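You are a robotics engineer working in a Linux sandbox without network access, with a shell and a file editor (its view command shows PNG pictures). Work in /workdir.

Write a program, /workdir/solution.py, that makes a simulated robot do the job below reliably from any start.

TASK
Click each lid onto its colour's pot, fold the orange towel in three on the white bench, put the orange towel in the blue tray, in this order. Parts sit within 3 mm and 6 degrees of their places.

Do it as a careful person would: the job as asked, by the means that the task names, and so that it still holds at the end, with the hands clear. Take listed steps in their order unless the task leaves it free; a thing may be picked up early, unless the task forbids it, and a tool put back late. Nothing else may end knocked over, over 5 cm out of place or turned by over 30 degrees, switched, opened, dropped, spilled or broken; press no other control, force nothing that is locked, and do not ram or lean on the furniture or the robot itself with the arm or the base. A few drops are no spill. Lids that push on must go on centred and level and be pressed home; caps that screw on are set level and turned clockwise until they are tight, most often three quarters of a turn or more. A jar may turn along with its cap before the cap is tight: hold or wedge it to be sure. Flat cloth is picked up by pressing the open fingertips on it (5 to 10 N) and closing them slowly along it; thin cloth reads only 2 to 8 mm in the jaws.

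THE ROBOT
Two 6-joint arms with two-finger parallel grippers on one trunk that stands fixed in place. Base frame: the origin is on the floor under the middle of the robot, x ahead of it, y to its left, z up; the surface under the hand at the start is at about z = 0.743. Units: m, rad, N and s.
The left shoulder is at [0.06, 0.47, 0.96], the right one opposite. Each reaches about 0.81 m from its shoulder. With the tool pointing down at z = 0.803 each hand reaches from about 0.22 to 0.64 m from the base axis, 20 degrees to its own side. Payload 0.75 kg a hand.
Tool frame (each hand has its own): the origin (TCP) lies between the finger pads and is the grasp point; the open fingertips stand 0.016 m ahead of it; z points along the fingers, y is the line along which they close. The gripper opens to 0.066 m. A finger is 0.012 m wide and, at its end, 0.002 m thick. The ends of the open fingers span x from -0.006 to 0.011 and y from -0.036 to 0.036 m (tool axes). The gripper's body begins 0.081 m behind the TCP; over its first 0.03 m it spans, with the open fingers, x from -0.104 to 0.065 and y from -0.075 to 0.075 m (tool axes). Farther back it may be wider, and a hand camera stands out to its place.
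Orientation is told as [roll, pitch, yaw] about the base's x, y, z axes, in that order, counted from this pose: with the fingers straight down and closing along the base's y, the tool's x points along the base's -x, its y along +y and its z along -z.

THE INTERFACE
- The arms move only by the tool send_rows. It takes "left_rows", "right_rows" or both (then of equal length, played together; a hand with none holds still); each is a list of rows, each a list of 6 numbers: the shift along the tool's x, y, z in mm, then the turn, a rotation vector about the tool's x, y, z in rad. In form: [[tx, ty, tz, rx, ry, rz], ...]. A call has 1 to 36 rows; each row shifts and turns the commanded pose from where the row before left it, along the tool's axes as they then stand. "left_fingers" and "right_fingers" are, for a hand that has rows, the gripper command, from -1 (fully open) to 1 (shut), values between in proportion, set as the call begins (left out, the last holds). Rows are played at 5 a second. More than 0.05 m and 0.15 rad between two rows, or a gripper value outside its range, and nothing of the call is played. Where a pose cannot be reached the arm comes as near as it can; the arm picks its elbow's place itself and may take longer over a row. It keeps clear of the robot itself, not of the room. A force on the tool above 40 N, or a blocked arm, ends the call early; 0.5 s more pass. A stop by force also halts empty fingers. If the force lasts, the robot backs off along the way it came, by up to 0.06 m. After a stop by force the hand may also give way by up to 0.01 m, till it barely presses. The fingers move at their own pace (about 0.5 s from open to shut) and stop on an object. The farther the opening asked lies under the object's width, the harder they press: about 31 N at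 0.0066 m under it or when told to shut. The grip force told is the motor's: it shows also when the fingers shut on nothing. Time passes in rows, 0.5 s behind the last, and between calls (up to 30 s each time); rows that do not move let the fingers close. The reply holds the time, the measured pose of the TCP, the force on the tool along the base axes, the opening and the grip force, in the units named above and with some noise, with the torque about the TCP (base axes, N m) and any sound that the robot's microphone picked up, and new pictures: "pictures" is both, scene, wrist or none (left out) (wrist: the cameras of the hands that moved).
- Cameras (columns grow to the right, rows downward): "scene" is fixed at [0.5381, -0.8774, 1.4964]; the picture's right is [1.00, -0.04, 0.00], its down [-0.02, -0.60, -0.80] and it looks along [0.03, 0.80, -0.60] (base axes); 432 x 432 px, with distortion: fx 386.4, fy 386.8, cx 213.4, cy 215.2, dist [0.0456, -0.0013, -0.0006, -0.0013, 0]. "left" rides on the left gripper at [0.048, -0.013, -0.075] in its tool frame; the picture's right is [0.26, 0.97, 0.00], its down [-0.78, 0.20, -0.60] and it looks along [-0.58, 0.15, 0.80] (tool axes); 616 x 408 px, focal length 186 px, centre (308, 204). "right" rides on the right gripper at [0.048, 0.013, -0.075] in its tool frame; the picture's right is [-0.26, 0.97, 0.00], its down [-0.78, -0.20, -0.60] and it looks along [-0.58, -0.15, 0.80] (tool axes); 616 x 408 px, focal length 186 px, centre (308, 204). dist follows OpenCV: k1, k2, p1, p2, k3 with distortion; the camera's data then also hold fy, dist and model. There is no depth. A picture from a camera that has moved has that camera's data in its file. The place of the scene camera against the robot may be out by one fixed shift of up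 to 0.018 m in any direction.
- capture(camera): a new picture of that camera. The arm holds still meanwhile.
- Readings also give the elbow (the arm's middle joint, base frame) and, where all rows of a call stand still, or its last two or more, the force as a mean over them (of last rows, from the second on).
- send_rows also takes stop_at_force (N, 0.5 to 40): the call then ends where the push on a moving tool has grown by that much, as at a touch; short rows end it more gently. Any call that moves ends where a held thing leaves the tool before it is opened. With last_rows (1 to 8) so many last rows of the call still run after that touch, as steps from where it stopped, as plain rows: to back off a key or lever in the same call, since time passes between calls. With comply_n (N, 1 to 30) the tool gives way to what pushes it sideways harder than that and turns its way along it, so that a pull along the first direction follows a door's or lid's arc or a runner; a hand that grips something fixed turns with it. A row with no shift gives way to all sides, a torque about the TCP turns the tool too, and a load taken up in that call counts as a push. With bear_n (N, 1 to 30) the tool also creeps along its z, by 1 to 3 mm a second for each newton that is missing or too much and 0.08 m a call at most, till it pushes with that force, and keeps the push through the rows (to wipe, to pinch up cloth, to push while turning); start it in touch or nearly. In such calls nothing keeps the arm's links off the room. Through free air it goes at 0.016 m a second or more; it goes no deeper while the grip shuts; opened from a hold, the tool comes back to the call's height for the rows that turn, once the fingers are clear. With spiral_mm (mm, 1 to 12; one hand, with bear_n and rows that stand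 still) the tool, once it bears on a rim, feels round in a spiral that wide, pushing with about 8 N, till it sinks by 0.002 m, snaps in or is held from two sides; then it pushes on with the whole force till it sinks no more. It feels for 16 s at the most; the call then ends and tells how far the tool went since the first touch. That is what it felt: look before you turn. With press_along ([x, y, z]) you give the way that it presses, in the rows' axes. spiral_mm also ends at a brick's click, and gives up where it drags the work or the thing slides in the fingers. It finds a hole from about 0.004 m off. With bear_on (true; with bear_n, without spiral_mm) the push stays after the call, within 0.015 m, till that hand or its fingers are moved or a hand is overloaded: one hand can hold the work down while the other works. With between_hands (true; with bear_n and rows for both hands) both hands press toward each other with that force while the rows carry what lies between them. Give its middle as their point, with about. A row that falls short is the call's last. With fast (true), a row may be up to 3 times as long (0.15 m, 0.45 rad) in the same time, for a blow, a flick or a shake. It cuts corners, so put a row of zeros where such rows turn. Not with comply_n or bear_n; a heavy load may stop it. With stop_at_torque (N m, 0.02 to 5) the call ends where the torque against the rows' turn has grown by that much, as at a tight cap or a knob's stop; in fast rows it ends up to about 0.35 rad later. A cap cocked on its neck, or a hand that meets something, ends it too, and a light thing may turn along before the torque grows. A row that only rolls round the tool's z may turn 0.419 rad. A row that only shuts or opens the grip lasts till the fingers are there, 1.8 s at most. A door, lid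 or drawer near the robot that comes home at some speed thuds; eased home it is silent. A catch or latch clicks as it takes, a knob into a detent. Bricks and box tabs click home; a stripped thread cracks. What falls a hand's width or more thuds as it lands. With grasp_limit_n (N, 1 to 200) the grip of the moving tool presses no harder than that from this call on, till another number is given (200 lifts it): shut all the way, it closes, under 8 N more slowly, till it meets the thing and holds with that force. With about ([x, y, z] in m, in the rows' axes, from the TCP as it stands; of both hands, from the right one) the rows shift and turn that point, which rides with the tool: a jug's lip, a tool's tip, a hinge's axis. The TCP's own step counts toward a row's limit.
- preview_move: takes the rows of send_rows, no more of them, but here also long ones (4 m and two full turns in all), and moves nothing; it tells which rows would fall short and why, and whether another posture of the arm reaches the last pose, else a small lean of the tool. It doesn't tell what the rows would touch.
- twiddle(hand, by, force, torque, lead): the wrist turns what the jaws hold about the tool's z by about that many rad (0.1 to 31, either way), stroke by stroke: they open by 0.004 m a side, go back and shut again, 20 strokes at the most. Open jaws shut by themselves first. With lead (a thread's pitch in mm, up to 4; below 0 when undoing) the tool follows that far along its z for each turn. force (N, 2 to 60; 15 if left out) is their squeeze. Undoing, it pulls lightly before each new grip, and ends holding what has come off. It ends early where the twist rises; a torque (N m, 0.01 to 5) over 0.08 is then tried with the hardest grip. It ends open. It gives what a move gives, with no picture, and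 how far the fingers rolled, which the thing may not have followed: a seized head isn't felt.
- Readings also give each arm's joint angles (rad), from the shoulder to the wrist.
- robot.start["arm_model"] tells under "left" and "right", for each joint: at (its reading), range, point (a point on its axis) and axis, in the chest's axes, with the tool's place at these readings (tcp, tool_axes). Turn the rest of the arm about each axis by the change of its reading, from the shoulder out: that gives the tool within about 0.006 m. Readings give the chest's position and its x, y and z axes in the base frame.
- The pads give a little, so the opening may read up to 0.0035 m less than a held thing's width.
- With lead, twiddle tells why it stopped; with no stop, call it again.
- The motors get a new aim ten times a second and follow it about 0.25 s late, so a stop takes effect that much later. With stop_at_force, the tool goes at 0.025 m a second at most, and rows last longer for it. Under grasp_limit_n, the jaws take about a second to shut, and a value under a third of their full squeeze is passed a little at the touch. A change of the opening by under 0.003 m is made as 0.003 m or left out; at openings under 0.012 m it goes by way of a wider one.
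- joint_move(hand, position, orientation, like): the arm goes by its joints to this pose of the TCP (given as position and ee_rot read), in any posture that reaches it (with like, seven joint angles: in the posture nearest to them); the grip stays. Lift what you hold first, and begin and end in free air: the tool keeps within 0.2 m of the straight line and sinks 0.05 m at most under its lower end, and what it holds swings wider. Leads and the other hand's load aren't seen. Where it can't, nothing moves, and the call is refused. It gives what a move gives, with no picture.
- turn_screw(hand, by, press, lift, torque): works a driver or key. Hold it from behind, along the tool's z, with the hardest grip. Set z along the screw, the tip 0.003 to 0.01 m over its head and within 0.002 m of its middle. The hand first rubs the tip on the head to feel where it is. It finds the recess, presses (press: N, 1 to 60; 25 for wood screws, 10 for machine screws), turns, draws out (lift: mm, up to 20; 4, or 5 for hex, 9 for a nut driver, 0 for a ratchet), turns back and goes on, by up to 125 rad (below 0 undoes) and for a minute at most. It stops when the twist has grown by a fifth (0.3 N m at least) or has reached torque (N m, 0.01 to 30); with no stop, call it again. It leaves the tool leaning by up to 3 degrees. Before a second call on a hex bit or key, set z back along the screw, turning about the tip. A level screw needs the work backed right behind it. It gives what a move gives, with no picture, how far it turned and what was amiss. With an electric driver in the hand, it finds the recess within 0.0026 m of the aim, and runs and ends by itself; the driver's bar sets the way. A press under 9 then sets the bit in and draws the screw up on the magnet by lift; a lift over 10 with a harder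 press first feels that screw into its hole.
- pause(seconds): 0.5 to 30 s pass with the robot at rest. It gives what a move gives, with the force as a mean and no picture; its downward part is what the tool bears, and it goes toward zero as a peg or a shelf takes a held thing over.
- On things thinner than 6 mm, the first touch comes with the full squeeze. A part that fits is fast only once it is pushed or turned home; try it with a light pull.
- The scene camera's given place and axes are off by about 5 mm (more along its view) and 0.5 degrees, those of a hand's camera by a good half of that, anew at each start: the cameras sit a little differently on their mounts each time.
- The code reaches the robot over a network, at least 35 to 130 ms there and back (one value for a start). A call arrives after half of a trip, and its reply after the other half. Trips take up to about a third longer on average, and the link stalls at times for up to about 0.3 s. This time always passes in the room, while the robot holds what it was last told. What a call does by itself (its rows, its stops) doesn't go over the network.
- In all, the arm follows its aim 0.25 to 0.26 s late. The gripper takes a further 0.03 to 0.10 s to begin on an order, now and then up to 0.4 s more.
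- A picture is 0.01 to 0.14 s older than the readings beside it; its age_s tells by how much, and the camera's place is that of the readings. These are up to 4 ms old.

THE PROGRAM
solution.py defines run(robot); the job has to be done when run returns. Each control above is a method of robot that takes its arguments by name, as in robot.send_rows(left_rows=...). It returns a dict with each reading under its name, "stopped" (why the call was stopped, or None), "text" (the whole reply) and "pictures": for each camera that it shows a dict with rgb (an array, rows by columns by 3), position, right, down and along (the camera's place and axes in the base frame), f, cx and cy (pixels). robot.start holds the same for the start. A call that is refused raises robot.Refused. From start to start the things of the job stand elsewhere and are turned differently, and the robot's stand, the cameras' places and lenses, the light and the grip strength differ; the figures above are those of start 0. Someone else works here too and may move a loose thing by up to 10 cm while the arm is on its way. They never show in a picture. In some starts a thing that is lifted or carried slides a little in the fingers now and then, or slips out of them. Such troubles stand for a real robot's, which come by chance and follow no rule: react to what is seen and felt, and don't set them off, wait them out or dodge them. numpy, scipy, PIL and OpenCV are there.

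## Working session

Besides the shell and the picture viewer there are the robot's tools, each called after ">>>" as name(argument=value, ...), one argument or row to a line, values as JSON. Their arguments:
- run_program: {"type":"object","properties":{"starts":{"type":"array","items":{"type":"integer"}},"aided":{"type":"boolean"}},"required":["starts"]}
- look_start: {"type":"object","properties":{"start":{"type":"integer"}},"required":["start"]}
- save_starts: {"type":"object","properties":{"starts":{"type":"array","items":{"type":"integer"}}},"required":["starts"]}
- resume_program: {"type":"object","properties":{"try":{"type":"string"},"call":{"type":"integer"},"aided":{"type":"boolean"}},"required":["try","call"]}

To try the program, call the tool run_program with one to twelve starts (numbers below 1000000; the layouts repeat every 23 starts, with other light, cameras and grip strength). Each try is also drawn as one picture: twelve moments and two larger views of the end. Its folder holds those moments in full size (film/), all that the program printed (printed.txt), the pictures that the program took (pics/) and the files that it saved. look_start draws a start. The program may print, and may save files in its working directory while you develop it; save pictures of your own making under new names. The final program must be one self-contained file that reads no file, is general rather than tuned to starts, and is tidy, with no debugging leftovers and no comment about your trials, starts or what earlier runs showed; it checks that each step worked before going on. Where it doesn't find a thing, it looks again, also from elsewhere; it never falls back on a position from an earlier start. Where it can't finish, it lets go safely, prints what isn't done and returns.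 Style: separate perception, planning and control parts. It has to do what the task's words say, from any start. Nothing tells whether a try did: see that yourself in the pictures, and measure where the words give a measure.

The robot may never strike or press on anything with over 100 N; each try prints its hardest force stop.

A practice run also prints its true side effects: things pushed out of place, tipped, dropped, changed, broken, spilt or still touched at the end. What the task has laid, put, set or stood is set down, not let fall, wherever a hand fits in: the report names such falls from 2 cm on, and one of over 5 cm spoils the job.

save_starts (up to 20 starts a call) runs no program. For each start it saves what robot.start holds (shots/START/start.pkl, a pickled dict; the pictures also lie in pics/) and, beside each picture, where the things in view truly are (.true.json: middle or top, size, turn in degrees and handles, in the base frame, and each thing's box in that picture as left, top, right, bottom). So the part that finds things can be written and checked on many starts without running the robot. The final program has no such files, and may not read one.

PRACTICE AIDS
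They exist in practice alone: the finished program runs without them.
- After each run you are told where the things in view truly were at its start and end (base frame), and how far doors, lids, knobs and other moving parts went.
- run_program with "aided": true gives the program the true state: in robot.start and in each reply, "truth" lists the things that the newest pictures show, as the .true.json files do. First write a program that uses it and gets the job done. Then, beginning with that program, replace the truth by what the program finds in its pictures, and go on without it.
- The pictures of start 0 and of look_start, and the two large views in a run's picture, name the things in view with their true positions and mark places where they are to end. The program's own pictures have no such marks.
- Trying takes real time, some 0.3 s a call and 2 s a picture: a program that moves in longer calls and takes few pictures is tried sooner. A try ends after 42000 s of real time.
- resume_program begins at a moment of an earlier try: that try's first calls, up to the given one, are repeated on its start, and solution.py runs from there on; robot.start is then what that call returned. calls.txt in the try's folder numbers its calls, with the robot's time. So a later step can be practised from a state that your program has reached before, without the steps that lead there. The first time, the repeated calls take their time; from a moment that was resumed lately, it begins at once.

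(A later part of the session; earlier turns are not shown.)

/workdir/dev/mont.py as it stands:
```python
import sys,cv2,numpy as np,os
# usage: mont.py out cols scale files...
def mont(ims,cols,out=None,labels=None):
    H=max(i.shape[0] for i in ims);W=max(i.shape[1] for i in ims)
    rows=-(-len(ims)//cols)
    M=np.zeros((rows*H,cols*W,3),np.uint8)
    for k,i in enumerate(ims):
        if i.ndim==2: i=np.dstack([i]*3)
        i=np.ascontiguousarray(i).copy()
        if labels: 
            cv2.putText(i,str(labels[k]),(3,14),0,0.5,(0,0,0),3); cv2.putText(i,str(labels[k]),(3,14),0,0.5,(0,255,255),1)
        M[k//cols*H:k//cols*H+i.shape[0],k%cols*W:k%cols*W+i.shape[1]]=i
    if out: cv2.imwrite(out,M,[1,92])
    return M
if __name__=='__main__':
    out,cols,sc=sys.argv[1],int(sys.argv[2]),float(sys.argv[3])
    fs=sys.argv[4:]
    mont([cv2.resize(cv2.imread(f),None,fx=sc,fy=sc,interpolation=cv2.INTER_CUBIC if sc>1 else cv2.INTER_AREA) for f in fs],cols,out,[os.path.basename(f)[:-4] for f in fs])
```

```bash
cd /workdir; cat dev/trace.py dev/exp6.py dev/lib.py; for s in 4 5 7 10 22 15; do echo == $s; cat runs/014_start$s/log.txt | cut -c1-200 | grep -v "^ *$" | head -70; done
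```

```text
# ---- development only ----
import pickle
np.set_printoptions(suppress=True,precision=4,linewidth=200)
class Tap:
    "records calls; TAP.say writes to log.txt"
    def __init__(s,robot):
        s.r=robot; s.start=robot.start; s.Refused=robot.Refused; s.last=robot.start; s.n=0; s.f=open('log.txt','w'); s.data=[]; s.t=0; s.pk=open('data.pkl','wb')
        globals()['TAP']=s
    def __getattr__(s,k):
        def call(**kw):
            r=getattr(s.r,k)(**kw); s.n+=1; s.last=r; s.t=r.get('time',s.t)
            if r['stopped']: s.say('STOPPED',r['stopped'])
            for l in r['text'].split('\n'):
                if not l.startswith(('left_','right_','time','chest','left joints','right joints','taken','stopped','stops so far')): s.say('TEXT',l[:200])
            return r
        return call
    def say(s,*a): print('#%d %.0fs'%(s.n,s.t),*a,file=s.f,flush=True)
    def keep(s,**kw): pickle.dump(dict(kw,n=s.n),s.pk); s.pk.flush()
    def T(s,n):
        o={}
        for t in s.last.get('truth',[]):
            if t['name']==n:o.update(t)
        return o
def picdata(P): return dict(rgb=P.rgb.astype(np.uint8),position=P.position,right=P.axes[:,0],down=P.axes[:,1],along=P.axes[:,2],f=P.focal[0],fy=P.focal[1],cx=P.centre[0]+.5,cy=P.centre[1]+.5,dist=P.dist,white=P.white,hidden=np.packbits(P.hidden>0))
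_hp=Rig.hand_picture;_sp=Rig.scene_picture
def hp(s,arm):
    P=_hp(s,arm); TAP.keep(kind='pic',cam=arm.name,pic=picdata(P),joints=arm.joints,pose=tuple(arm.pose),opening=arm.opening,truth=TAP.last.get('truth')); return P
def sp(s):
    P=_sp(s); TAP.keep(kind='pic',cam='scene',pic=picdata(P),truth=TAP.last.get('truth')); return P
Rig.hand_picture=hp;Rig.scene_picture=sp
def brief(x):
    if isinstance(x,Fit): return 'Fit%s %s %s'%(x.position.round(4),np.degrees(turn_vector(x.axes)).round(1),x.support)
    if isinstance(x,Pose): return 'Pose%s'%x.position.round(3)
    if isinstance(x,Arm): return x.name
    if isinstance(x,Picture): return 'pic:'+str(x.camera)
    if isinstance(x,np.ndarray): return str(x.round(3).tolist()) if x.size<13 else 'arr%s'%(x.shape,)
    if isinstance(x,(float,np.floating)): return '%.3f'%x
    if isinstance(x,(list,tuple)): return '('+', '.join(map(brief,x[:8]))+')'
    if isinstance(x,dict): return '{'+', '.join(brief(k)+':'+brief(v) for k,v in x.items())+'}'
    if hasattr(x,'__dataclass_fields__'): return type(x).__name__+brief(list(vars(x).values()))
    return str(x)[:40]
def spy(owner,*names,pre=True):
    for n in names:
        f=globals()[n] if owner is None else getattr(owner,n)
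        def g(*a,_f=f,_n=n,**k):
            if pre: TAP.say('>',_n,*[brief(x) for x in a[(owner is not None):]])
            r=_f(*a,**k)
            if r is not None or not pre: TAP.say('<',_n,brief(r))
            return r
        if owner is None: globals()[n]=g
        else: setattr(owner,n,g)
import os
START=int(os.getcwd().split('start')[-1].split('_')[0]) if 'start' in os.getcwd() else 0
def _plain(v): return ('Pose',v.position,v.axes) if isinstance(v,Pose) else v
def checkpoint(rig,tag):
    st=dict(survey=vars(rig.survey),white=rig.scene_white,arms=[{k:_plain(v) for k,v in vars(a).items() if k!='kinematics'} for a in rig.arms],start={k:v for k,v in TAP.start.items() if k!='pictures'})
    pickle.dump(st,open('state%d.pkl'%TAP.n,'wb'));TAP.say('CHECKPOINT',tag)
def restore(robot,path):
    st=pickle.load(open(path,'rb'));robot.start=st['start'];robot.n=int(path.split('state')[-1][:-4]);rig=Rig(robot);vars(rig.survey).update(st['survey']);rig.scene_white=st['white']
    for a,d in zip(rig.arms,st['arms']): vars(a).update({k:Pose(*v[1:]) if isinstance(v,tuple) and v[0]=='Pose' else v for k,v in d.items()})
    return rig
spy(LidJob,'hook','put_back','find_block','cap','press')
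_go=Rig.go;_hook=LidJob.hook
def hook(s,name,rim,grasp):
    def tell(tag):
        a=s.arm;lid=a.pose.carry(grasp.relative(ORIGIN));F=a.force@rim.axes;TAP.capture(camera='left');b=TAP.T('paint pot block');l=TAP.T(name+' pot lid')
        if not(b and l):return
        R=Pose(np.array(b['centre'])-UP*.027,turn_z(np.radians(b['yaw']))).place(POT_SPOTS+UP*POT_HEIGHT);r=R[np.argmin(np.linalg.norm(R-rim.position,axis=1))]
        TAP.say('  ',tag,'est',(rim.local(lid.position)*1000).round(1),'true',((np.array(l['centre'])-UP*.008-r)@rim.axes*1000).round(),'tilt',l['tilt'],'F',F.round(),'pot',(r@rim.axes*1000).round()[:2],'T%d'%np.degrees(np.arccos(-a.pose.axes[2,2])))
    def go(r,arm,*p,**k):
        if k.get('speed'):tell('before')
        o=_go(r,arm,*p,**k)
        if k.get('speed'):tell('after')
        return o
    Rig.go=go
    try:return _hook(s,name,rim,grasp)
    finally:Rig.go=_go
LidJob.hook=hook
def run(robot):
    robot=Tap(robot); rig=Rig(robot); lo=Lookout(rig); lo.begin(); lo.find_tray(); j=LidJob(lo)
    try: j.run()
    except Unfinished as e: print(e)
    L,R=rig.arms;S=rig.survey;robot.capture(camera='scene');c=robot.T('orange towel')['centre']
    park={a:tool_pose(at_height(a.kinematics.shoulder+[.28,0,0],S.bench_z+.2),0,0) for a in rig.arms}
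    rig.travel(park);lo.look();lo.look_around(L,c,.17);rig.travel(park);lo.look_around(R,c,.17);robot.say('SEE heap');rig.travel(park);checkpoint(rig,'lids')
import glob,pickle,json,sys
sys.path.insert(0,'/workdir/dev')
from mont import mont
for f in sorted(glob.glob('/workdir/src/*.py')): exec(compile(open(f).read(),f,'exec'))
np.set_printoptions(suppress=True,precision=3,linewidth=170)
def shot(s):
    d=pickle.load(open(f'/workdir/shots/{s}/start.pkl','rb'));T={}
    for cam in ['scene','left','right']:
        for t in json.load(open(f'/workdir/shots/{s}/pics/000_{cam}.true.json'))['things']: T.setdefault(t['name'],{}).update(t)
    return d,T
def bgr(c,g=200): return np.ascontiguousarray(np.clip(c[...,::-1]*g,0,255).astype(np.uint8))
def load(d):
    o=[];f=open(d+'/data.pkl','rb')
    while 1:
        try:o.append(pickle.load(f))
        except EOFError:return o
def pic(e):
    P=Picture(e['pic'],e['pic']['white']);P.hidden=np.unpackbits(e['pic']['hidden']).reshape(P.hidden.shape).astype(np.float32);return P
def truth(e):
    T={}
    for t in e['truth'] or []: T.setdefault(t['name'],{}).update(t)
    return T
def draw(P,shape,f,im=None,col=(0,255,0),k=1):
    im=cv2.resize(bgr(P.colour),None,fx=k,fy=k,interpolation=cv2.INTER_CUBIC) if im is None else im
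    for c in shape(f.local(P.position)):
        for p in (P.project(f.place(c.points))+.5)*k-.5:
            if abs(p).max()<5000: cv2.circle(im,tuple((p*16).round().astype(int).tolist()),14,col,-1,cv2.LINE_AA,4)
    return im
def crop(im,c,r):
    c=np.round(c).astype(int); im=cv2.copyMakeBorder(im,2000,2000,2000,2000,cv2.BORDER_CONSTANT); c=np.clip(c,-1000,2500)+2000
    return im[c[1]-r:c[1]+r,c[0]-r:c[0]+r].copy()
== 4
#7 4s > find_block
#10 9s > cap red
#18 23s > hook red Pose[0.786 0.448 0.793] Pose[-0.005 -0.     0.02 ]
#21 26s    before est [-6.  -0.6  7.6] true [-8. -1.  8.] tilt 12 F [-4. -0.  2.] pot [766. 476.] T51
#23 29s    after est [ 1.1  0.1 -6.8] true [-1. -1. -6.] tilt 1 F [20.  1. -4.] pot [767. 476.] T41
#27 34s < hook True
#27 34s > press red
#33 41s TEXT heard: snap
#34 42s > cap yellow
#42 55s > hook yellow Pose[0.808 0.341 0.792] Pose[-0.01  -0.     0.018]
#48 61s    before est [-5.9 -4.   8.4] true [-6. -4.  8.] tilt 11 F [-4. -1.  6.] pot [740. 464.] T63
#49 62s TEXT left hand out of reach, approached as far as the arm can: row 2 (row 2: the arm can't take that pose from this posture; short by 0.008 m and 0.035 rad)
#50 62s    after est [-3.5  1.5  2.5] true [-3.  1.  2.] tilt 11 F [-4. -1.  6.] pot [740. 464.] T63
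#50 62s < hook False
#51 63s TEXT left hand out of reach, approached as far as the arm can: row 1 (row 1: the arm can't take that pose from this posture; short by 0.008 m and 0.017 rad)
#52 63s > put_back yellow
#53 64s TEXT left hand out of reach, approached as far as the arm can: row 1 (row 1: the arm can't take that pose from this posture; short by 0.005 m and 0.035 rad)
#54 66s > cap green
#57 67s TEXT left hand out of reach, approached as far as the arm can: row 1 (row 1: the arm can't take that pose from this posture; short by 0.029 m and 0.017 rad)
#69 82s > hook green Pose[0.679 0.428 0.793] Pose[ 0.005 -0.     0.023]
#74 87s    before est [-4.1 -0.4 12.1] true [-4. -1. 13.] tilt 8 F [-7.  1.  2.] pot [648. 468.] T20
#76 90s    after est [ 2.5 -1.   4.2] true [ 4. -1.  5.] tilt 3 F [ 1.  1. -1.] pot [648. 468.] T9
#76 90s < hook False
#78 92s > hook green Pose[0.68  0.428 0.792] Pose[ 0.004 -0.     0.023]
#82 95s    before est [-5.4  0.1  8.9] true [-6.  0. 10.] tilt 7 F [14. -0. -3.] pot [643. 475.] T19
#84 98s    after est [ 1.9  0.9 -1.9] true [ 0.  1. -1.] tilt 4 F [ 0. -0. -1.] pot [645. 475.] T8
#84 98s < hook False
#86 100s > hook green Pose[0.679 0.428 0.794] Pose[0.005 0.    0.023]
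#92 107s    before est [-5.5  0.4  3.8] true [-8.  0.  7.] tilt 7 F [ 2. -0. -4.] pot [649. 469.] T19
#94 110s    after est [ -0.    0.7 -12.7] true [  0.   1. -10.] tilt 4 F [ 7. -1. -2.] pot [648. 469.] T8
#98 115s < hook True
#98 115s > press green
#101 118s TEXT heard: snap
#104 122s > cap blue
#113 136s > hook blue Pose[0.745 0.385 0.792] Pose[-0.006 -0.     0.021]
#119 142s    before est [-8.1  0.   0.4] true [-10.  -0.   2.] tilt 10 F [ 9. -0. -2.] pot [690. 470.] T35
#121 145s    after est [ 0.5  0.3 -8.8] true [  0.   0. -10.] tilt 3 F [11.  0.  1.] pot [689. 470.] T24
#122 146s TEXT heard: snap
#125 151s < hook True
#125 151s > cap purple
#133 164s > hook purple Pose[0.702 0.321 0.792] Pose[-0.002 -0.     0.02 ]
#139 170s    before est [-7.9  0.9  0.2] true [-10.   1.   2.] tilt 11 F [-2.  0. -2.] pot [611. 464.] T28
#141 173s    after est [ -1.7  -0.  -10.7] true [-2.  0. -9.] tilt 5 F [-13.   0.  -0.] pot [610. 464.] T17
#142 174s TEXT heard: snap
#145 179s < hook True
#145 179s > cap yellow
#161 203s > cap yellow
#175 222s > cap yellow
#197 257s SEE heap
== 5
#7 4s > find_block
#10 8s > cap red
#18 22s > hook red Pose[0.572 0.497 0.795] Pose[ 0.003 -0.     0.021]
#22 25s    before est [-5.2 -0.9 10. ] true [-8. -1.  9.] tilt 12 F [-7.  1.  0.] pot [606. 466.] T15
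#24 28s    after est [ -0.2  -0.  -10.5] true [ -1.   0. -11.] tilt 0 F [ 3. -0.  1.] pot [606. 466.] T4
#26 30s TEXT heard: snap
#28 32s < hook True
#28 32s > cap yellow
#36 47s > hook yellow Pose[0.686 0.47  0.797] Pose[ 0.002 -0.     0.022]
#40 50s    before est [-4.4 -0.2 11.7] true [ 2.  8. 14.] tilt 9 F [-12.   0.   1.] pot [682. 465.] T17
#42 53s    after est [-9.8  2.1 20.2] true [-11.   2.  21.] tilt 4 F [-9.  1.  6.] pot [682. 465.] T5
#42 53s < hook False
#44 55s > hook yellow Pose[0.686 0.468 0.796] Pose[ 0.002 -0.     0.022]
#50 60s    before est [-1.4  0.6 13.1] true [ 3.  9. 15.] tilt 9 F [ 6. -0. -4.] pot [681. 467.] T18
#52 63s    after est [-2.5  1.1 37.6] true [-5.  1. 39.] tilt 3 F [-16.  -1.  10.] pot [681. 467.] T7
#52 63s < hook False
#54 65s > hook yellow Pose[0.687 0.468 0.795] Pose[ 0.002 -0.     0.022]
#57 68s    before est [-5.5 -0.1  8.1] true [ 0.  9. 11.] tilt 9 F [ 1. -0.  3.] pot [682. 465.] T19
#59 71s    after est [ 4.4 -0.2  5.3] true [5. 1. 7.] tilt 4 F [5. 0. 0.] pot [682. 465.] T9
#59 71s < hook False
#61 73s > hook yellow Pose[0.687 0.467 0.795] Pose[ 0.001 -0.     0.023]
#67 78s    before est [-3.6  1.5 11.7] true [ 1. 11. 15.] tilt 8 F [-4.  1. -2.] pot [681. 467.] T20
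#69 81s    after est [ 0.9 -1.2 -3.2] true [5. 4. 0.] tilt 4 F [17.  1.  1.] pot [681. 467.] T9
#69 81s < hook False
#69 81s > put_back yellow
#71 87s > cap green
#79 98s > hook green Pose[0.541 0.389 0.793] Pose[ 0.003 -0.     0.021]
#82 101s    before est [-5.1 -0.9 10.1] true [-10.  -1.   9.] tilt 12 F [ 1. -1.  2.] pot [479. 470.] T15
#84 104s    after est [ 0.5  0.4 -9.3] true [-1. -0. -9.] tilt 1 F [ 3. -1.  2.] pot [479. 470.] T4
#88 108s < hook True
#88 108s > press green
#94 114s TEXT heard: snap
#95 116s > cap blue
#113 139s > hook blue Pose[0.61  0.426 0.794] Pose[ 0.002 -0.     0.021]
#116 142s    before est [-5.2  0.7 11. ] true [-9.  2. 11.] tilt 11 F [ 2. -0.  2.] pot [582. 471.] T15
#118 144s    after est [ 0.5 -1.1 -7.3] true [ 0.  0. -7.] tilt 0 F [ 9.  0. -2.] pot [582. 471.] T3
#122 149s < hook True
#122 149s > press blue
#128 156s TEXT heard: snap
#129 157s > cap purple
#139 168s > hook purple Pose[0.65  0.356 0.795] Pose[ 0.003 -0.     0.02 ]
#144 173s    before est [-5.4  1.1 10.1] true [-2.  5. 12.] tilt 9 F [-3.  0. -3.] pot [574. 469.] T13
#146 176s    after est [ 0.1  0.  -2.6] true [ 4. -0. -1.] tilt 5 F [10. -1.  5.] pot [574. 469.] T2
#146 176s < hook False
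#148 178s > hook purple Pose[0.651 0.362 0.795] Pose[ 0.003 -0.001  0.021]
#154 183s    before est [-5.5 -0.2  4.3] true [-4.  9.  7.] tilt 7 F [1. 1. 2.] pot [576. 465.] T14
#156 186s    after est [ 1.1  0.5 -2.5] true [5. 9. 1.] tilt 4 F [15. -2.  4.] pot [576. 465.] T3
#156 186s < hook False
#158 188s > hook purple Pose[0.651 0.362 0.795] Pose[ 0.003 -0.001  0.021]
#164 194s    before est [-4.2  1.1  8.8] true [-3. 10. 11.] tilt 8 F [ 6. -0. -3.] pot [573. 470.] T14
#166 197s    after est [ 1.9  1.3 -1.9] true [5. 9. 1.] tilt 6 F [17. -1.  3.] pot [573. 470.] T3
#166 197s < hook False
#168 199s > hook purple Pose[0.65  0.361 0.795] Pose[ 0.003 -0.     0.021]
#173 204s    before est [-6.   0.7  8.3] true [-5.  9. 11.] tilt 6 F [13. -0. -2.] pot [571. 472.] T13
#175 206s    after est [1.  1.4 0. ] true [3. 6. 4.] tilt 5 F [-12.  -0.   0.] pot [571. 472.] T2
#175 206s < hook False
#175 206s > put_back purple
#177 211s > cap yellow
#186 226s > hook yellow Pose[0.687 0.468 0.795] Pose[ 0.002 -0.     0.022]
#192 231s    before est [-5.8  1.1 10.1] true [-1.  9. 12.] tilt 11 F [-3.  1. -3.] pot [692. 450.] T20
#194 234s    after est [ 4.3  2.7 -0.8] true [8. 7. 1.] tilt 9 F [17. -1.  4.] pot [692. 450.] T10
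#194 234s < hook False
#196 236s > hook yellow Pose[0.687 0.464 0.795] Pose[ 0.    -0.     0.024]
#201 241s    before est [-4.4  1.3  8.6] true [-2.  5. 11.] tilt 7 F [ 5.  1. -4.] pot [678. 471.] T25
#203 244s    after est [ 1.   0.7 -2.9] true [7. 5. 1.] tilt 9 F [11.  0.  4.] pot [678. 471.] T14
#203 244s < hook False
#205 246s > hook yellow Pose[0.687 0.469 0.795] Pose[ 0.001 -0.     0.025]
#209 250s    before est [-6.1  0.3  8.6] true [-3.  9. 12.] tilt 0 F [ 2. -0. -3.] pot [681. 467.] T21
#211 252s    after est [ 2.1  1.2 -2.9] true [7. 9. 2.] tilt 10 F [14. -1.  3.] pot [681. 467.] T11
#211 252s < hook False
== 7
#6 4s > find_block
#9 8s > cap red
#17 20s > hook red Pose[0.643 0.221 0.793] Pose[ 0.001 -0.     0.022]
#23 26s    before est [-7.6  0.9  2.5] true [-15.   9.   2.] tilt 8 F [-1. -1. -3.] pot [492. 463.] T23
#25 29s    after est [5.9 1.3 1.5] true [-2.  9.  2.] tilt 5 F [7. 0. 6.] pot [492. 463.] T14
#25 29s < hook False
#27 31s > hook red Pose[0.648 0.22  0.792] Pose[ 0.    -0.     0.022]
#33 37s    before est [-7.3  0.7  2.8] true [-10.  10.   3.] tilt 7 F [ 4. -1. -4.] pot [499. 455.] T24
#35 40s    after est [6.2 0.6 2.2] true [4. 9. 2.] tilt 9 F [17.  0.  6.] pot [499. 455.] T15
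#35 40s < hook False
< truncated lines 249-319 >
...  0.02 ]
#51 59s    before est [-10.3   1.5  -3. ] true [-5. -0. -1.] tilt 27 F [-9.  0. -1.] pot [575. 462.] T14
#53 62s    after est [ -4.    2.2 -12.5] true [-3. -0. -5.] tilt 21 F [-10.   0.   7.] pot [576. 461.] T4
#57 66s < hook True
#57 66s > press yellow
#62 72s TEXT heard: snap
#63 73s > cap green
#72 86s > hook green Pose[0.56  0.223 0.792] Pose[ 0.001 -0.001  0.018]
#76 89s    before est [-4.7 -1.  10.3] true [-6. -0. 10.] tilt 11 F [-7. -1.  2.] pot [402. 444.] T14
#78 92s    after est [-0.2 -0.8 -7.6] true [-0.  0. -7.] tilt 1 F [ 9. -0. -1.] pot [402. 444.] T2
#82 97s < hook True
#82 97s > press green
#89 104s TEXT heard: snap
#90 106s > cap blue
#99 119s > hook blue Pose[0.609 0.282 0.792] Pose[ 0.    -0.     0.016]
#105 124s    before est [-3.5 -1.2 11.6] true [-3. -1. 11.] tilt 13 F [ 3. -0.  1.] pot [487. 457.] T7
#107 127s    after est [ -1.6  -0.4 -11.3] true [  0.   0. -11.] tilt 5 F [11. -0.  6.] pot [487. 457.] T4
#108 128s TEXT heard: snap
#111 132s < hook True
#111 132s > cap purple
#118 144s TEXT left hand out of reach, approached as far as the arm can: row 16 (row 16: joint 2 at its end (1 is at the shoulder); short by 0.011 m and 0.017 rad)
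#119 144s > hook purple Pose[0.674 0.224 0.795] Pose[-0.001 -0.     0.021]
#125 151s    before est [-9.1  2.2 -3.4] true [-2. -1.  2.] tilt 17 F [ 0.  2. -5.] pot [537. 457.] T24
#127 154s    after est [-15.3 -11.3  15.7] true [-3. -5. 23.] tilt 4 F [-29.  -0.   8.] pot [530. 452.] T13
#127 154s < hook False
#129 156s > hook purple Pose[0.661 0.224 0.79 ] Pose[-0.    -0.001  0.02 ]
#135 162s    before est [-9.2  1.6 -0.1] true [-8. -2. -1.] tilt 13 F [10.  1.  4.] pot [530. 452.] T21
#137 164s    after est [-15.2  -2.7  13.5] true [-14.  -4.  17.] tilt 11 F [-32.  -1.   9.] pot [528. 451.] T9
#137 164s < hook False
#139 166s > hook purple Pose[0.66  0.221 0.79 ] Pose[-0.002 -0.002  0.017]
#145 173s    before est [-10.5   2.7  -1.4] true [-3. -1. -3.] tilt 17 F [-5.  3. -1.] pot [518. 450.] T22
#147 176s    after est [-4.1  1.8 -3.8] true [ 0. -1. -3.] tilt 3 F [-27.   1.   3.] pot [522. 448.] T12
#147 176s < hook False
#148 177s TEXT left hand out of reach, approached as far as the arm can: row 3 (row 3: joint 2 at its end (1 is at the shoulder); short by 0.011 m and 0.017 rad)
#149 177s > hook purple Pose[0.654 0.222 0.79 ] Pose[ 0.    -0.001  0.016]
#155 184s    before est [-19.4   1.1 -21.1] true [-24.  -0. -16.] tilt 69 F [2. 1. 3.] pot [515. 456.] T20
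#157 187s    after est [-15.    1.7 -31.5] true [-20.  -1. -15.] tilt 71 F [ 3.  1. 15.] pot [515. 456.] T9
#161 192s < hook True
#161 192s > press purple
#168 200s > press purple
#175 208s > cap purple
#178 212s STOPPED stopped in row 5 (left hand): the force on the tool passed its limit at 40 N (the readings are from after the stop); the commanded pose is now the measured one
#193 230s > cap purple
#207 250s > cap purple
#229 285s SEE heap
== 22
#6 3s > find_block
#10 9s > cap red
#18 21s > hook red Pose[0.492 0.834 0.8  ] Pose[ 0.003 -0.     0.021]
#21 24s    before est [-4.8  0.7 11.7] true [-6.  1. 11.] tilt 12 F [2. 1. 3.] pot [914. 321.] T15
#23 27s    after est [ 0.6 -0.  -6.6] true [ 2.  1. -6.] tilt 1 F [10.  1. -2.] pot [914. 321.] T4
#27 32s < hook True
#27 32s > press red
#32 38s TEXT heard: snap
#33 39s > cap yellow
#41 52s > hook yellow Pose[0.595 0.796 0.801] Pose[ 0.001 -0.001  0.019]
#44 54s    before est [-5.6  0.8  8.8] true [-8.  1.  9.] tilt 13 F [2. 0. 2.] pot [924. 366.] T17
#46 57s    after est [-14.6  -0.3 -12.6] true [ -0.  -1. -12.] tilt 0 F [ 3. -0.  5.] pot [910. 366.] T3
#50 62s < hook True
#50 62s > press yellow
#56 70s STOPPED stopped in row 4 (left hand): the force on the tool passed its limit at 40 N (the readings are from after the stop); the commanded pose is now the measured one
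#62 77s > press yellow
#64 79s > find_block
#67 82s > cap green
#75 94s > hook green Pose[0.488 0.744 0.799] Pose[-0.003 -0.     0.02 ]
#79 99s    before est [-3.9 -1.  10.9] true [-6. -3. 10.] tilt 12 F [-2.  0.  2.] pot [811. 365.] T40
#80 100s TEXT left hand out of reach, approached as far as the arm can: row 3 (row 3: the arm can't take that pose from this posture; short by 0.004 m and 0.035 rad)
#81 100s    after est [-0.2  0.9  0.5] true [-3. -1. -1.] tilt 12 F [-6.  0.  2.] pot [811. 365.] T39
#81 100s < hook False
#83 102s > hook green Pose[0.489 0.744 0.798] Pose[-0.003 -0.     0.02 ]
#89 109s    before est [-3.3 -1.4 12. ] true [-5. -3. 11.] tilt 13 F [2. 1. 3.] pot [810. 370.] T40
#91 112s    after est [-0.3 -0.1 -3.3] true [-1. -0. -4.] tilt 11 F [ 0. -1.  4.] pot [810. 370.] T39
#91 112s < hook False
#93 114s > hook green Pose[0.489 0.743 0.797] Pose[-0.003 -0.     0.019]
#95 116s TEXT left hand out of reach, approached as far as the arm can: row 2 (row 2: joint 4 at its end (1 is at the shoulder); short by 0.003 m and 0.017 rad)
#97 119s    before est [-4.2  0.9 11.9] true [-6. -1. 10.] tilt 13 F [-0.  0.  2.] pot [805. 376.] T41
#98 122s TEXT left hand out of reach, approached as far as the arm can: row 12 (row 12: the arm can't take that pose from this posture; short by 0.004 m and 0.0 rad)
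#99 122s    after est [-1.3  1.3 -3.5] true [-2. -1. -5.] tilt 11 F [0. 1. 4.] pot [805. 376.] T38
#99 122s < hook False
#100 124s TEXT left hand out of reach, approached as far as the arm can: row 3 (row 3: joint 4 at its end (1 is at the shoulder); short by 0.015 m and 0.052 rad)
#101 124s > hook green Pose[0.49  0.743 0.796] Pose[-0.002 -0.     0.019]
#104 127s    before est [-5.8 -0.3 10.2] true [-5.  0.  8.] tilt 13 F [2. 0. 2.] pot [804. 379.] T41
#106 130s    after est [-1.1  0.4 -9. ] true [  1.   0. -11.] tilt 3 F [-3. -0.  6.] pot [804. 379.] T31
#107 131s TEXT heard: snap
#110 135s < hook True
#110 135s > cap blue
#111 137s TEXT left hand out of reach, approached as far as the arm can: row 7 (row 7: joint 4 at its end (1 is at the shoulder); short by 0.016 m and 0.105 rad)
#113 138s TEXT left hand out of reach, approached as far as the arm can: row 2 (row 2: joint 4 at its end (1 is at the shoulder); short by 0.011 m and 0.052 rad)
#114 140s TEXT left hand out of reach, approached as far as the arm can: row 2 (row 2: joint 4 at its end (1 is at the shoulder); short by 0.008 m and 0.052 rad)
#115 140s TEXT left hand out of reach, approached as far as the arm can: row 2 (row 2: joint 4 at its end (1 is at the shoulder); short by 0.016 m and 0.07 rad)
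#116 142s TEXT left hand out of reach, approached as far as the arm can: row 2 (row 2: joint 4 at its end (1 is at the shoulder); short by 0.015 m and 0.07 rad)
#119 145s TEXT left hand out of reach, approached as far as the arm can: row 2 (row 2: joint 4 at its end (1 is at the shoulder); short by 0.012 m and 0.07 rad)
#120 147s TEXT left hand out of reach, approached as far as the arm can: row 4 (row 4: joint 4 at its end (1 is at the shoulder); short by 0.019 m and 0.105 rad)
#122 148s TEXT left hand out of reach, approached as far as the arm can: row 2 (row 2: joint 4 at its end (1 is at the shoulder); short by 0.028 m and 0.087 rad)
#123 149s TEXT left hand out of reach, approached as far as the arm can: row 2 (row 2: joint 4 at its end (1 is at the shoulder); short by 0.01 m and 0.052 rad)
#124 150s TEXT left hand out of reach, approached as far as the arm can: row 2 (row 2: joint 4 at its end (1 is at the shoulder); short by 0.019 m and 0.07 rad)
#125 151s TEXT left hand out of reach, approached as far as the arm can: row 2 (row 2: joint 4 at its end (1 is at the shoulder); short by 0.017 m and 0.07 rad)
#128 155s TEXT left hand out of reach, approached as far as the arm can: row 2 (row 2: joint 4 at its end (1 is at the shoulder); short by 0.011 m and 0.07 rad)
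#129 156s TEXT left hand out of reach, approached as far as the arm can: row 4 (row 4: joint 4 at its end (1 is at the shoulder); short by 0.019 m and 0.105 rad)
#131 158s TEXT left hand out of reach, approached as far as the arm can: row 2 (row 2: joint 4 at its end (1 is at the shoulder); short by 0.019 m and 0.087 rad)
#132 159s TEXT left hand out of reach, approached as far as the arm can: row 2 (row 2: joint 4 at its end (1 is at the shoulder); short by 0.008 m and 0.052 rad)
#133 160s TEXT left hand out of reach, approached as far as the arm can: row 2 (row 2: joint 4 at its end (1 is at the shoulder); short by 0.016 m and 0.07 rad)
#134 160s TEXT left hand out of reach, approached as far as the arm can: row 2 (row 2: joint 4 at its end (1 is at the shoulder); short by 0.015 m and 0.052 rad)
#137 164s TEXT left hand out of reach, approached as far as the arm can: row 2 (row 2: joint 4 at its end (1 is at the shoulder); short by 0.012 m and 0.07 rad)
#138 166s TEXT left hand out of reach, approached as far as the arm can: row 4 (row 4: joint 4 at its end (1 is at the shoulder); short by 0.018 m and 0.105 rad)
#140 167s TEXT left hand out of reach, approached as far as the arm can: row 2 (row 2: joint 4 at its end (1 is at the shoulder); short by 0.019 m and 0.087 rad)
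#141 168s TEXT left hand out of reach, approached as far as the arm can: row 2 (row 2: joint 4 at its end (1 is at the shoulder); short by 0.008 m and 0.052 rad)
#142 169s TEXT left hand out of reach, approached as far as the arm can: row 2 (row 2: joint 4 at its end (1 is at the shoulder); short by 0.013 m and 0.07 rad)
#143 170s TEXT left hand out of reach, approached as far as the arm can: row 2 (row 2: joint 4 at its end (1 is at the shoulder); short by 0.017 m and 0.07 rad)
#146 174s TEXT left hand out of reach, approached as far as the arm can: row 2 (row 2: joint 4 at its end (1 is at the shoulder); short by 0.011 m and 0.07 rad)
#146 174s > cap purple
#147 176s TEXT left hand out of reach, approached as far as the arm can: row 5 (row 5: joint 4 at its end (1 is at the shoulder); short by 0.01 m and 0.052 rad)
#151 178s TEXT left hand out of reach, approached as far as the arm can: row 4 (row 4: joint 4 at its end (1 is at the shoulder); short by 0.012 m and 0.052 rad)
#155 180s TEXT left hand out of reach, approached as far as the arm can: row 4 (row 4: joint 4 at its end (1 is at the shoulder); short by 0.033 m and 0.07 rad)
#159 182s TEXT left hand out of reach, approached as far as the arm can: row 3 (row 3: joint 4 at its end (1 is at the shoulder); short by 0.03 m and 0.07 rad)
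#161 183s TEXT left hand out of reach, approached as far as the arm can: row 3 (row 3: joint 4 at its end (1 is at the shoulder); short by 0.036 m and 0.07 rad)
== 15
#7 4s > find_block
#10 9s > cap red
#22 25s > hook red Pose[0.61  0.386 0.788] Pose[ 0.001 -0.     0.02 ]
#27 30s    before est [-6.3  0.3 10. ] true [-7. -0. 10.] tilt 12 F [10.  0. -3.] pot [539. 475.] T15
#29 33s    after est [ 1.1 -0.5 -6.2] true [ 0. -0. -6.] tilt 1 F [6. 0. 1.] pot [541. 474.] T4
#33 38s < hook True
#33 38s > press red
#38 44s TEXT heard: snap
#39 45s > cap yellow
#48 59s > hook yellow Pose[0.606 0.495 0.787] Pose[ 0.004 -0.     0.019]
#54 65s    before est [-5.9  0.5  3.1] true [-8.  1.  3.] tilt 10 F [-0. -1. -4.] pot [623. 468.] T21
#56 69s    after est [  0.1   0.3 -11. ] true [ -1.   0. -11.] tilt 8 F [ 3. -0.  8.] pot [623. 468.] T10
#60 74s < hook True
#60 74s > press yellow
#65 80s TEXT heard: snap
#66 81s > cap green
#74 93s > hook green Pose[0.722 0.395 0.787] Pose[-0.005 -0.     0.022]
#80 100s    before est [-5.9  3.2  8. ] true [-11.   7.   9.] tilt 10 F [-2.  0. -1.] pot [656. 487.] T33
#82 102s    after est [ 2.3 -1.2 -3.5] true [-1.  2.  0.] tilt 1 F [11.  0.  7.] pot [656. 487.] T22
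#82 102s < hook False
#84 105s > hook green Pose[0.72  0.397 0.787] Pose[-0.005  0.     0.021]
#90 112s    before est [-7.   1.5  1.9] true [-13.   8.   3.] tilt 12 F [-2. -1. -3.] pot [665. 473.] T30
#92 114s    after est [ 2.3 -1.9 -3. ] true [-4.  5. -1.] tilt 2 F [13.  0.  8.] pot [668. 472.] T21
#92 114s < hook False
#94 116s > hook green Pose[0.724 0.396 0.787] Pose[-0.003 -0.001  0.019]
#100 123s    before est [-6.8 -0.3  6.9] true [-11.   6.   7.] tilt 11 F [ 6. -0. -0.] pot [670. 469.] T29
#102 126s    after est [-0.3  4.5 -0.9] true [-7.  2.  0.] tilt 0 F [-10.   0.   3.] pot [677. 470.] T18
#102 126s < hook False
#104 128s > hook green Pose[0.73  0.394 0.787] Pose[-0.003 -0.001  0.019]
#108 132s    before est [-5.8 -0.4 10. ] true [-10.   5.  11.] tilt 11 F [ 4. -1. -4.] pot [674. 474.] T28
#110 135s    after est [-19.6   4.7   5.4] true [-18.   1.   6.] tilt 3 F [-7. -0.  1.] pot [674. 474.] T14
#110 135s < hook False
#110 135s > put_back green
#112 140s > cap blue
#120 153s > hook blue Pose[0.672 0.438 0.786] Pose[-0.005 -0.     0.02 ]
#124 157s    before est [-5.5  1.1  9.6] true [-7.  1.  8.] tilt 12 F [1. 0. 1.] pot [642. 475.] T44
#126 160s    after est [ -0.8   0.7 -10. ] true [  0.   0. -11.] tilt 1 F [ 3. -1.  2.] pot [642. 475.] T32
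#130 165s < hook True
#130 165s > press blue
#137 174s TEXT heard: snap
#138 175s > cap purple
#146 188s > hook purple Pose[0.719 0.508 0.787] Pose[-0.001 -0.     0.022]
#151 192s    before est [-3.9  0.5 10.7] true [-11.   9.  13.] tilt 9 F [ 1.  1. -3.] pot [740. 464.] T29
#153 195s    after est [ 2.6  0.5 -2.2] true [-3.  9.  0.] tilt 2 F [2. 0. 1.] pot [740. 464.] T18
#153 195s < hook False
#155 197s > hook purple Pose[0.719 0.505 0.787] Pose[-0.    -0.     0.022]
#161 204s    before est [-5.7  1.6  3.1] true [-12.   6.   5.] tilt 8 F [ 3.  0. -1.] pot [734. 474.] T28
#163 207s    after est [ 1.7 -0.9 -5.5] true [-5.  3. -2.] tilt 11 F [-2.  1.  6.] pot [734. 474.] T18
#167 213s < hook True
#167 213s > press purple
#172 219s TEXT heard: snap
#173 220s > cap green
#180 231s TEXT left hand out of reach, approached as far as the arm can: row 12 (row 12: joint 2 at its end (1 is at the shoulder); short by 0.011 m and 0.017 rad)
#181 231s > hook green Pose[0.731 0.402 0.787] Pose[-0.003 -0.001  0.021]
#187 238s    before est [-7.7  1.1  4.9] true [-14.   9.   6.] tilt 12 F [-4. -1. -2.] pot [667. 487.] T33
#189 241s    after est [ 2.5 -1.8 -2.6] true [-10.   7.  -1.] tilt 2 F [ 5. -0.  5.] pot [675. 487.] T23
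#189 241s < hook False
#191 243s > hook green Pose[0.74  0.397 0.787] Pose[-0.001 -0.001  0.02 ]
#196 249s    before est [-4.5  0.7  9.8] true [-9.  6. 11.] tilt 11 F [-6. -0. -1.] pot [685. 473.] T29
#198 252s    after est [-28.5   1.6  -0. ] true [-30.  -1.   1.] tilt 4 F [-11.   1.   5.] pot [687. 473.] T15
#198 252s < hook False
#200 254s > hook green Pose[0.741 0.4   0.787] Pose[-0.    -0.001  0.019]
#205 259s    before est [-5.5  0.4  7.5] true [-10.   8.   8.] tilt 12 F [ 2.  1. -2.] pot [690. 468.] T26
#207 262s    after est [-37.1  -4.7  -0.5] true [-42.  -3.   0.] tilt 2 F [ 1. -1.  7.] pot [694. 468.] T13
#207 262s < hook False
#209 264s > hook green Pose[0.742 0.401 0.787] Pose[-0.    -0.001  0.019]
#215 271s    before est [-9.1  2.1  1.3] true [-14.   9.   2.] tilt 12 F [-7. -0. -1.] pot [691. 468.] T25
#217 274s    after est [-36.7  -1.4  -1.4] true [-37.  -0.  -1.] tilt 0 F [-5. -2.  7.] pot [691. 468.] T13
#217 274s < hook False
#217 274s > put_back green
```

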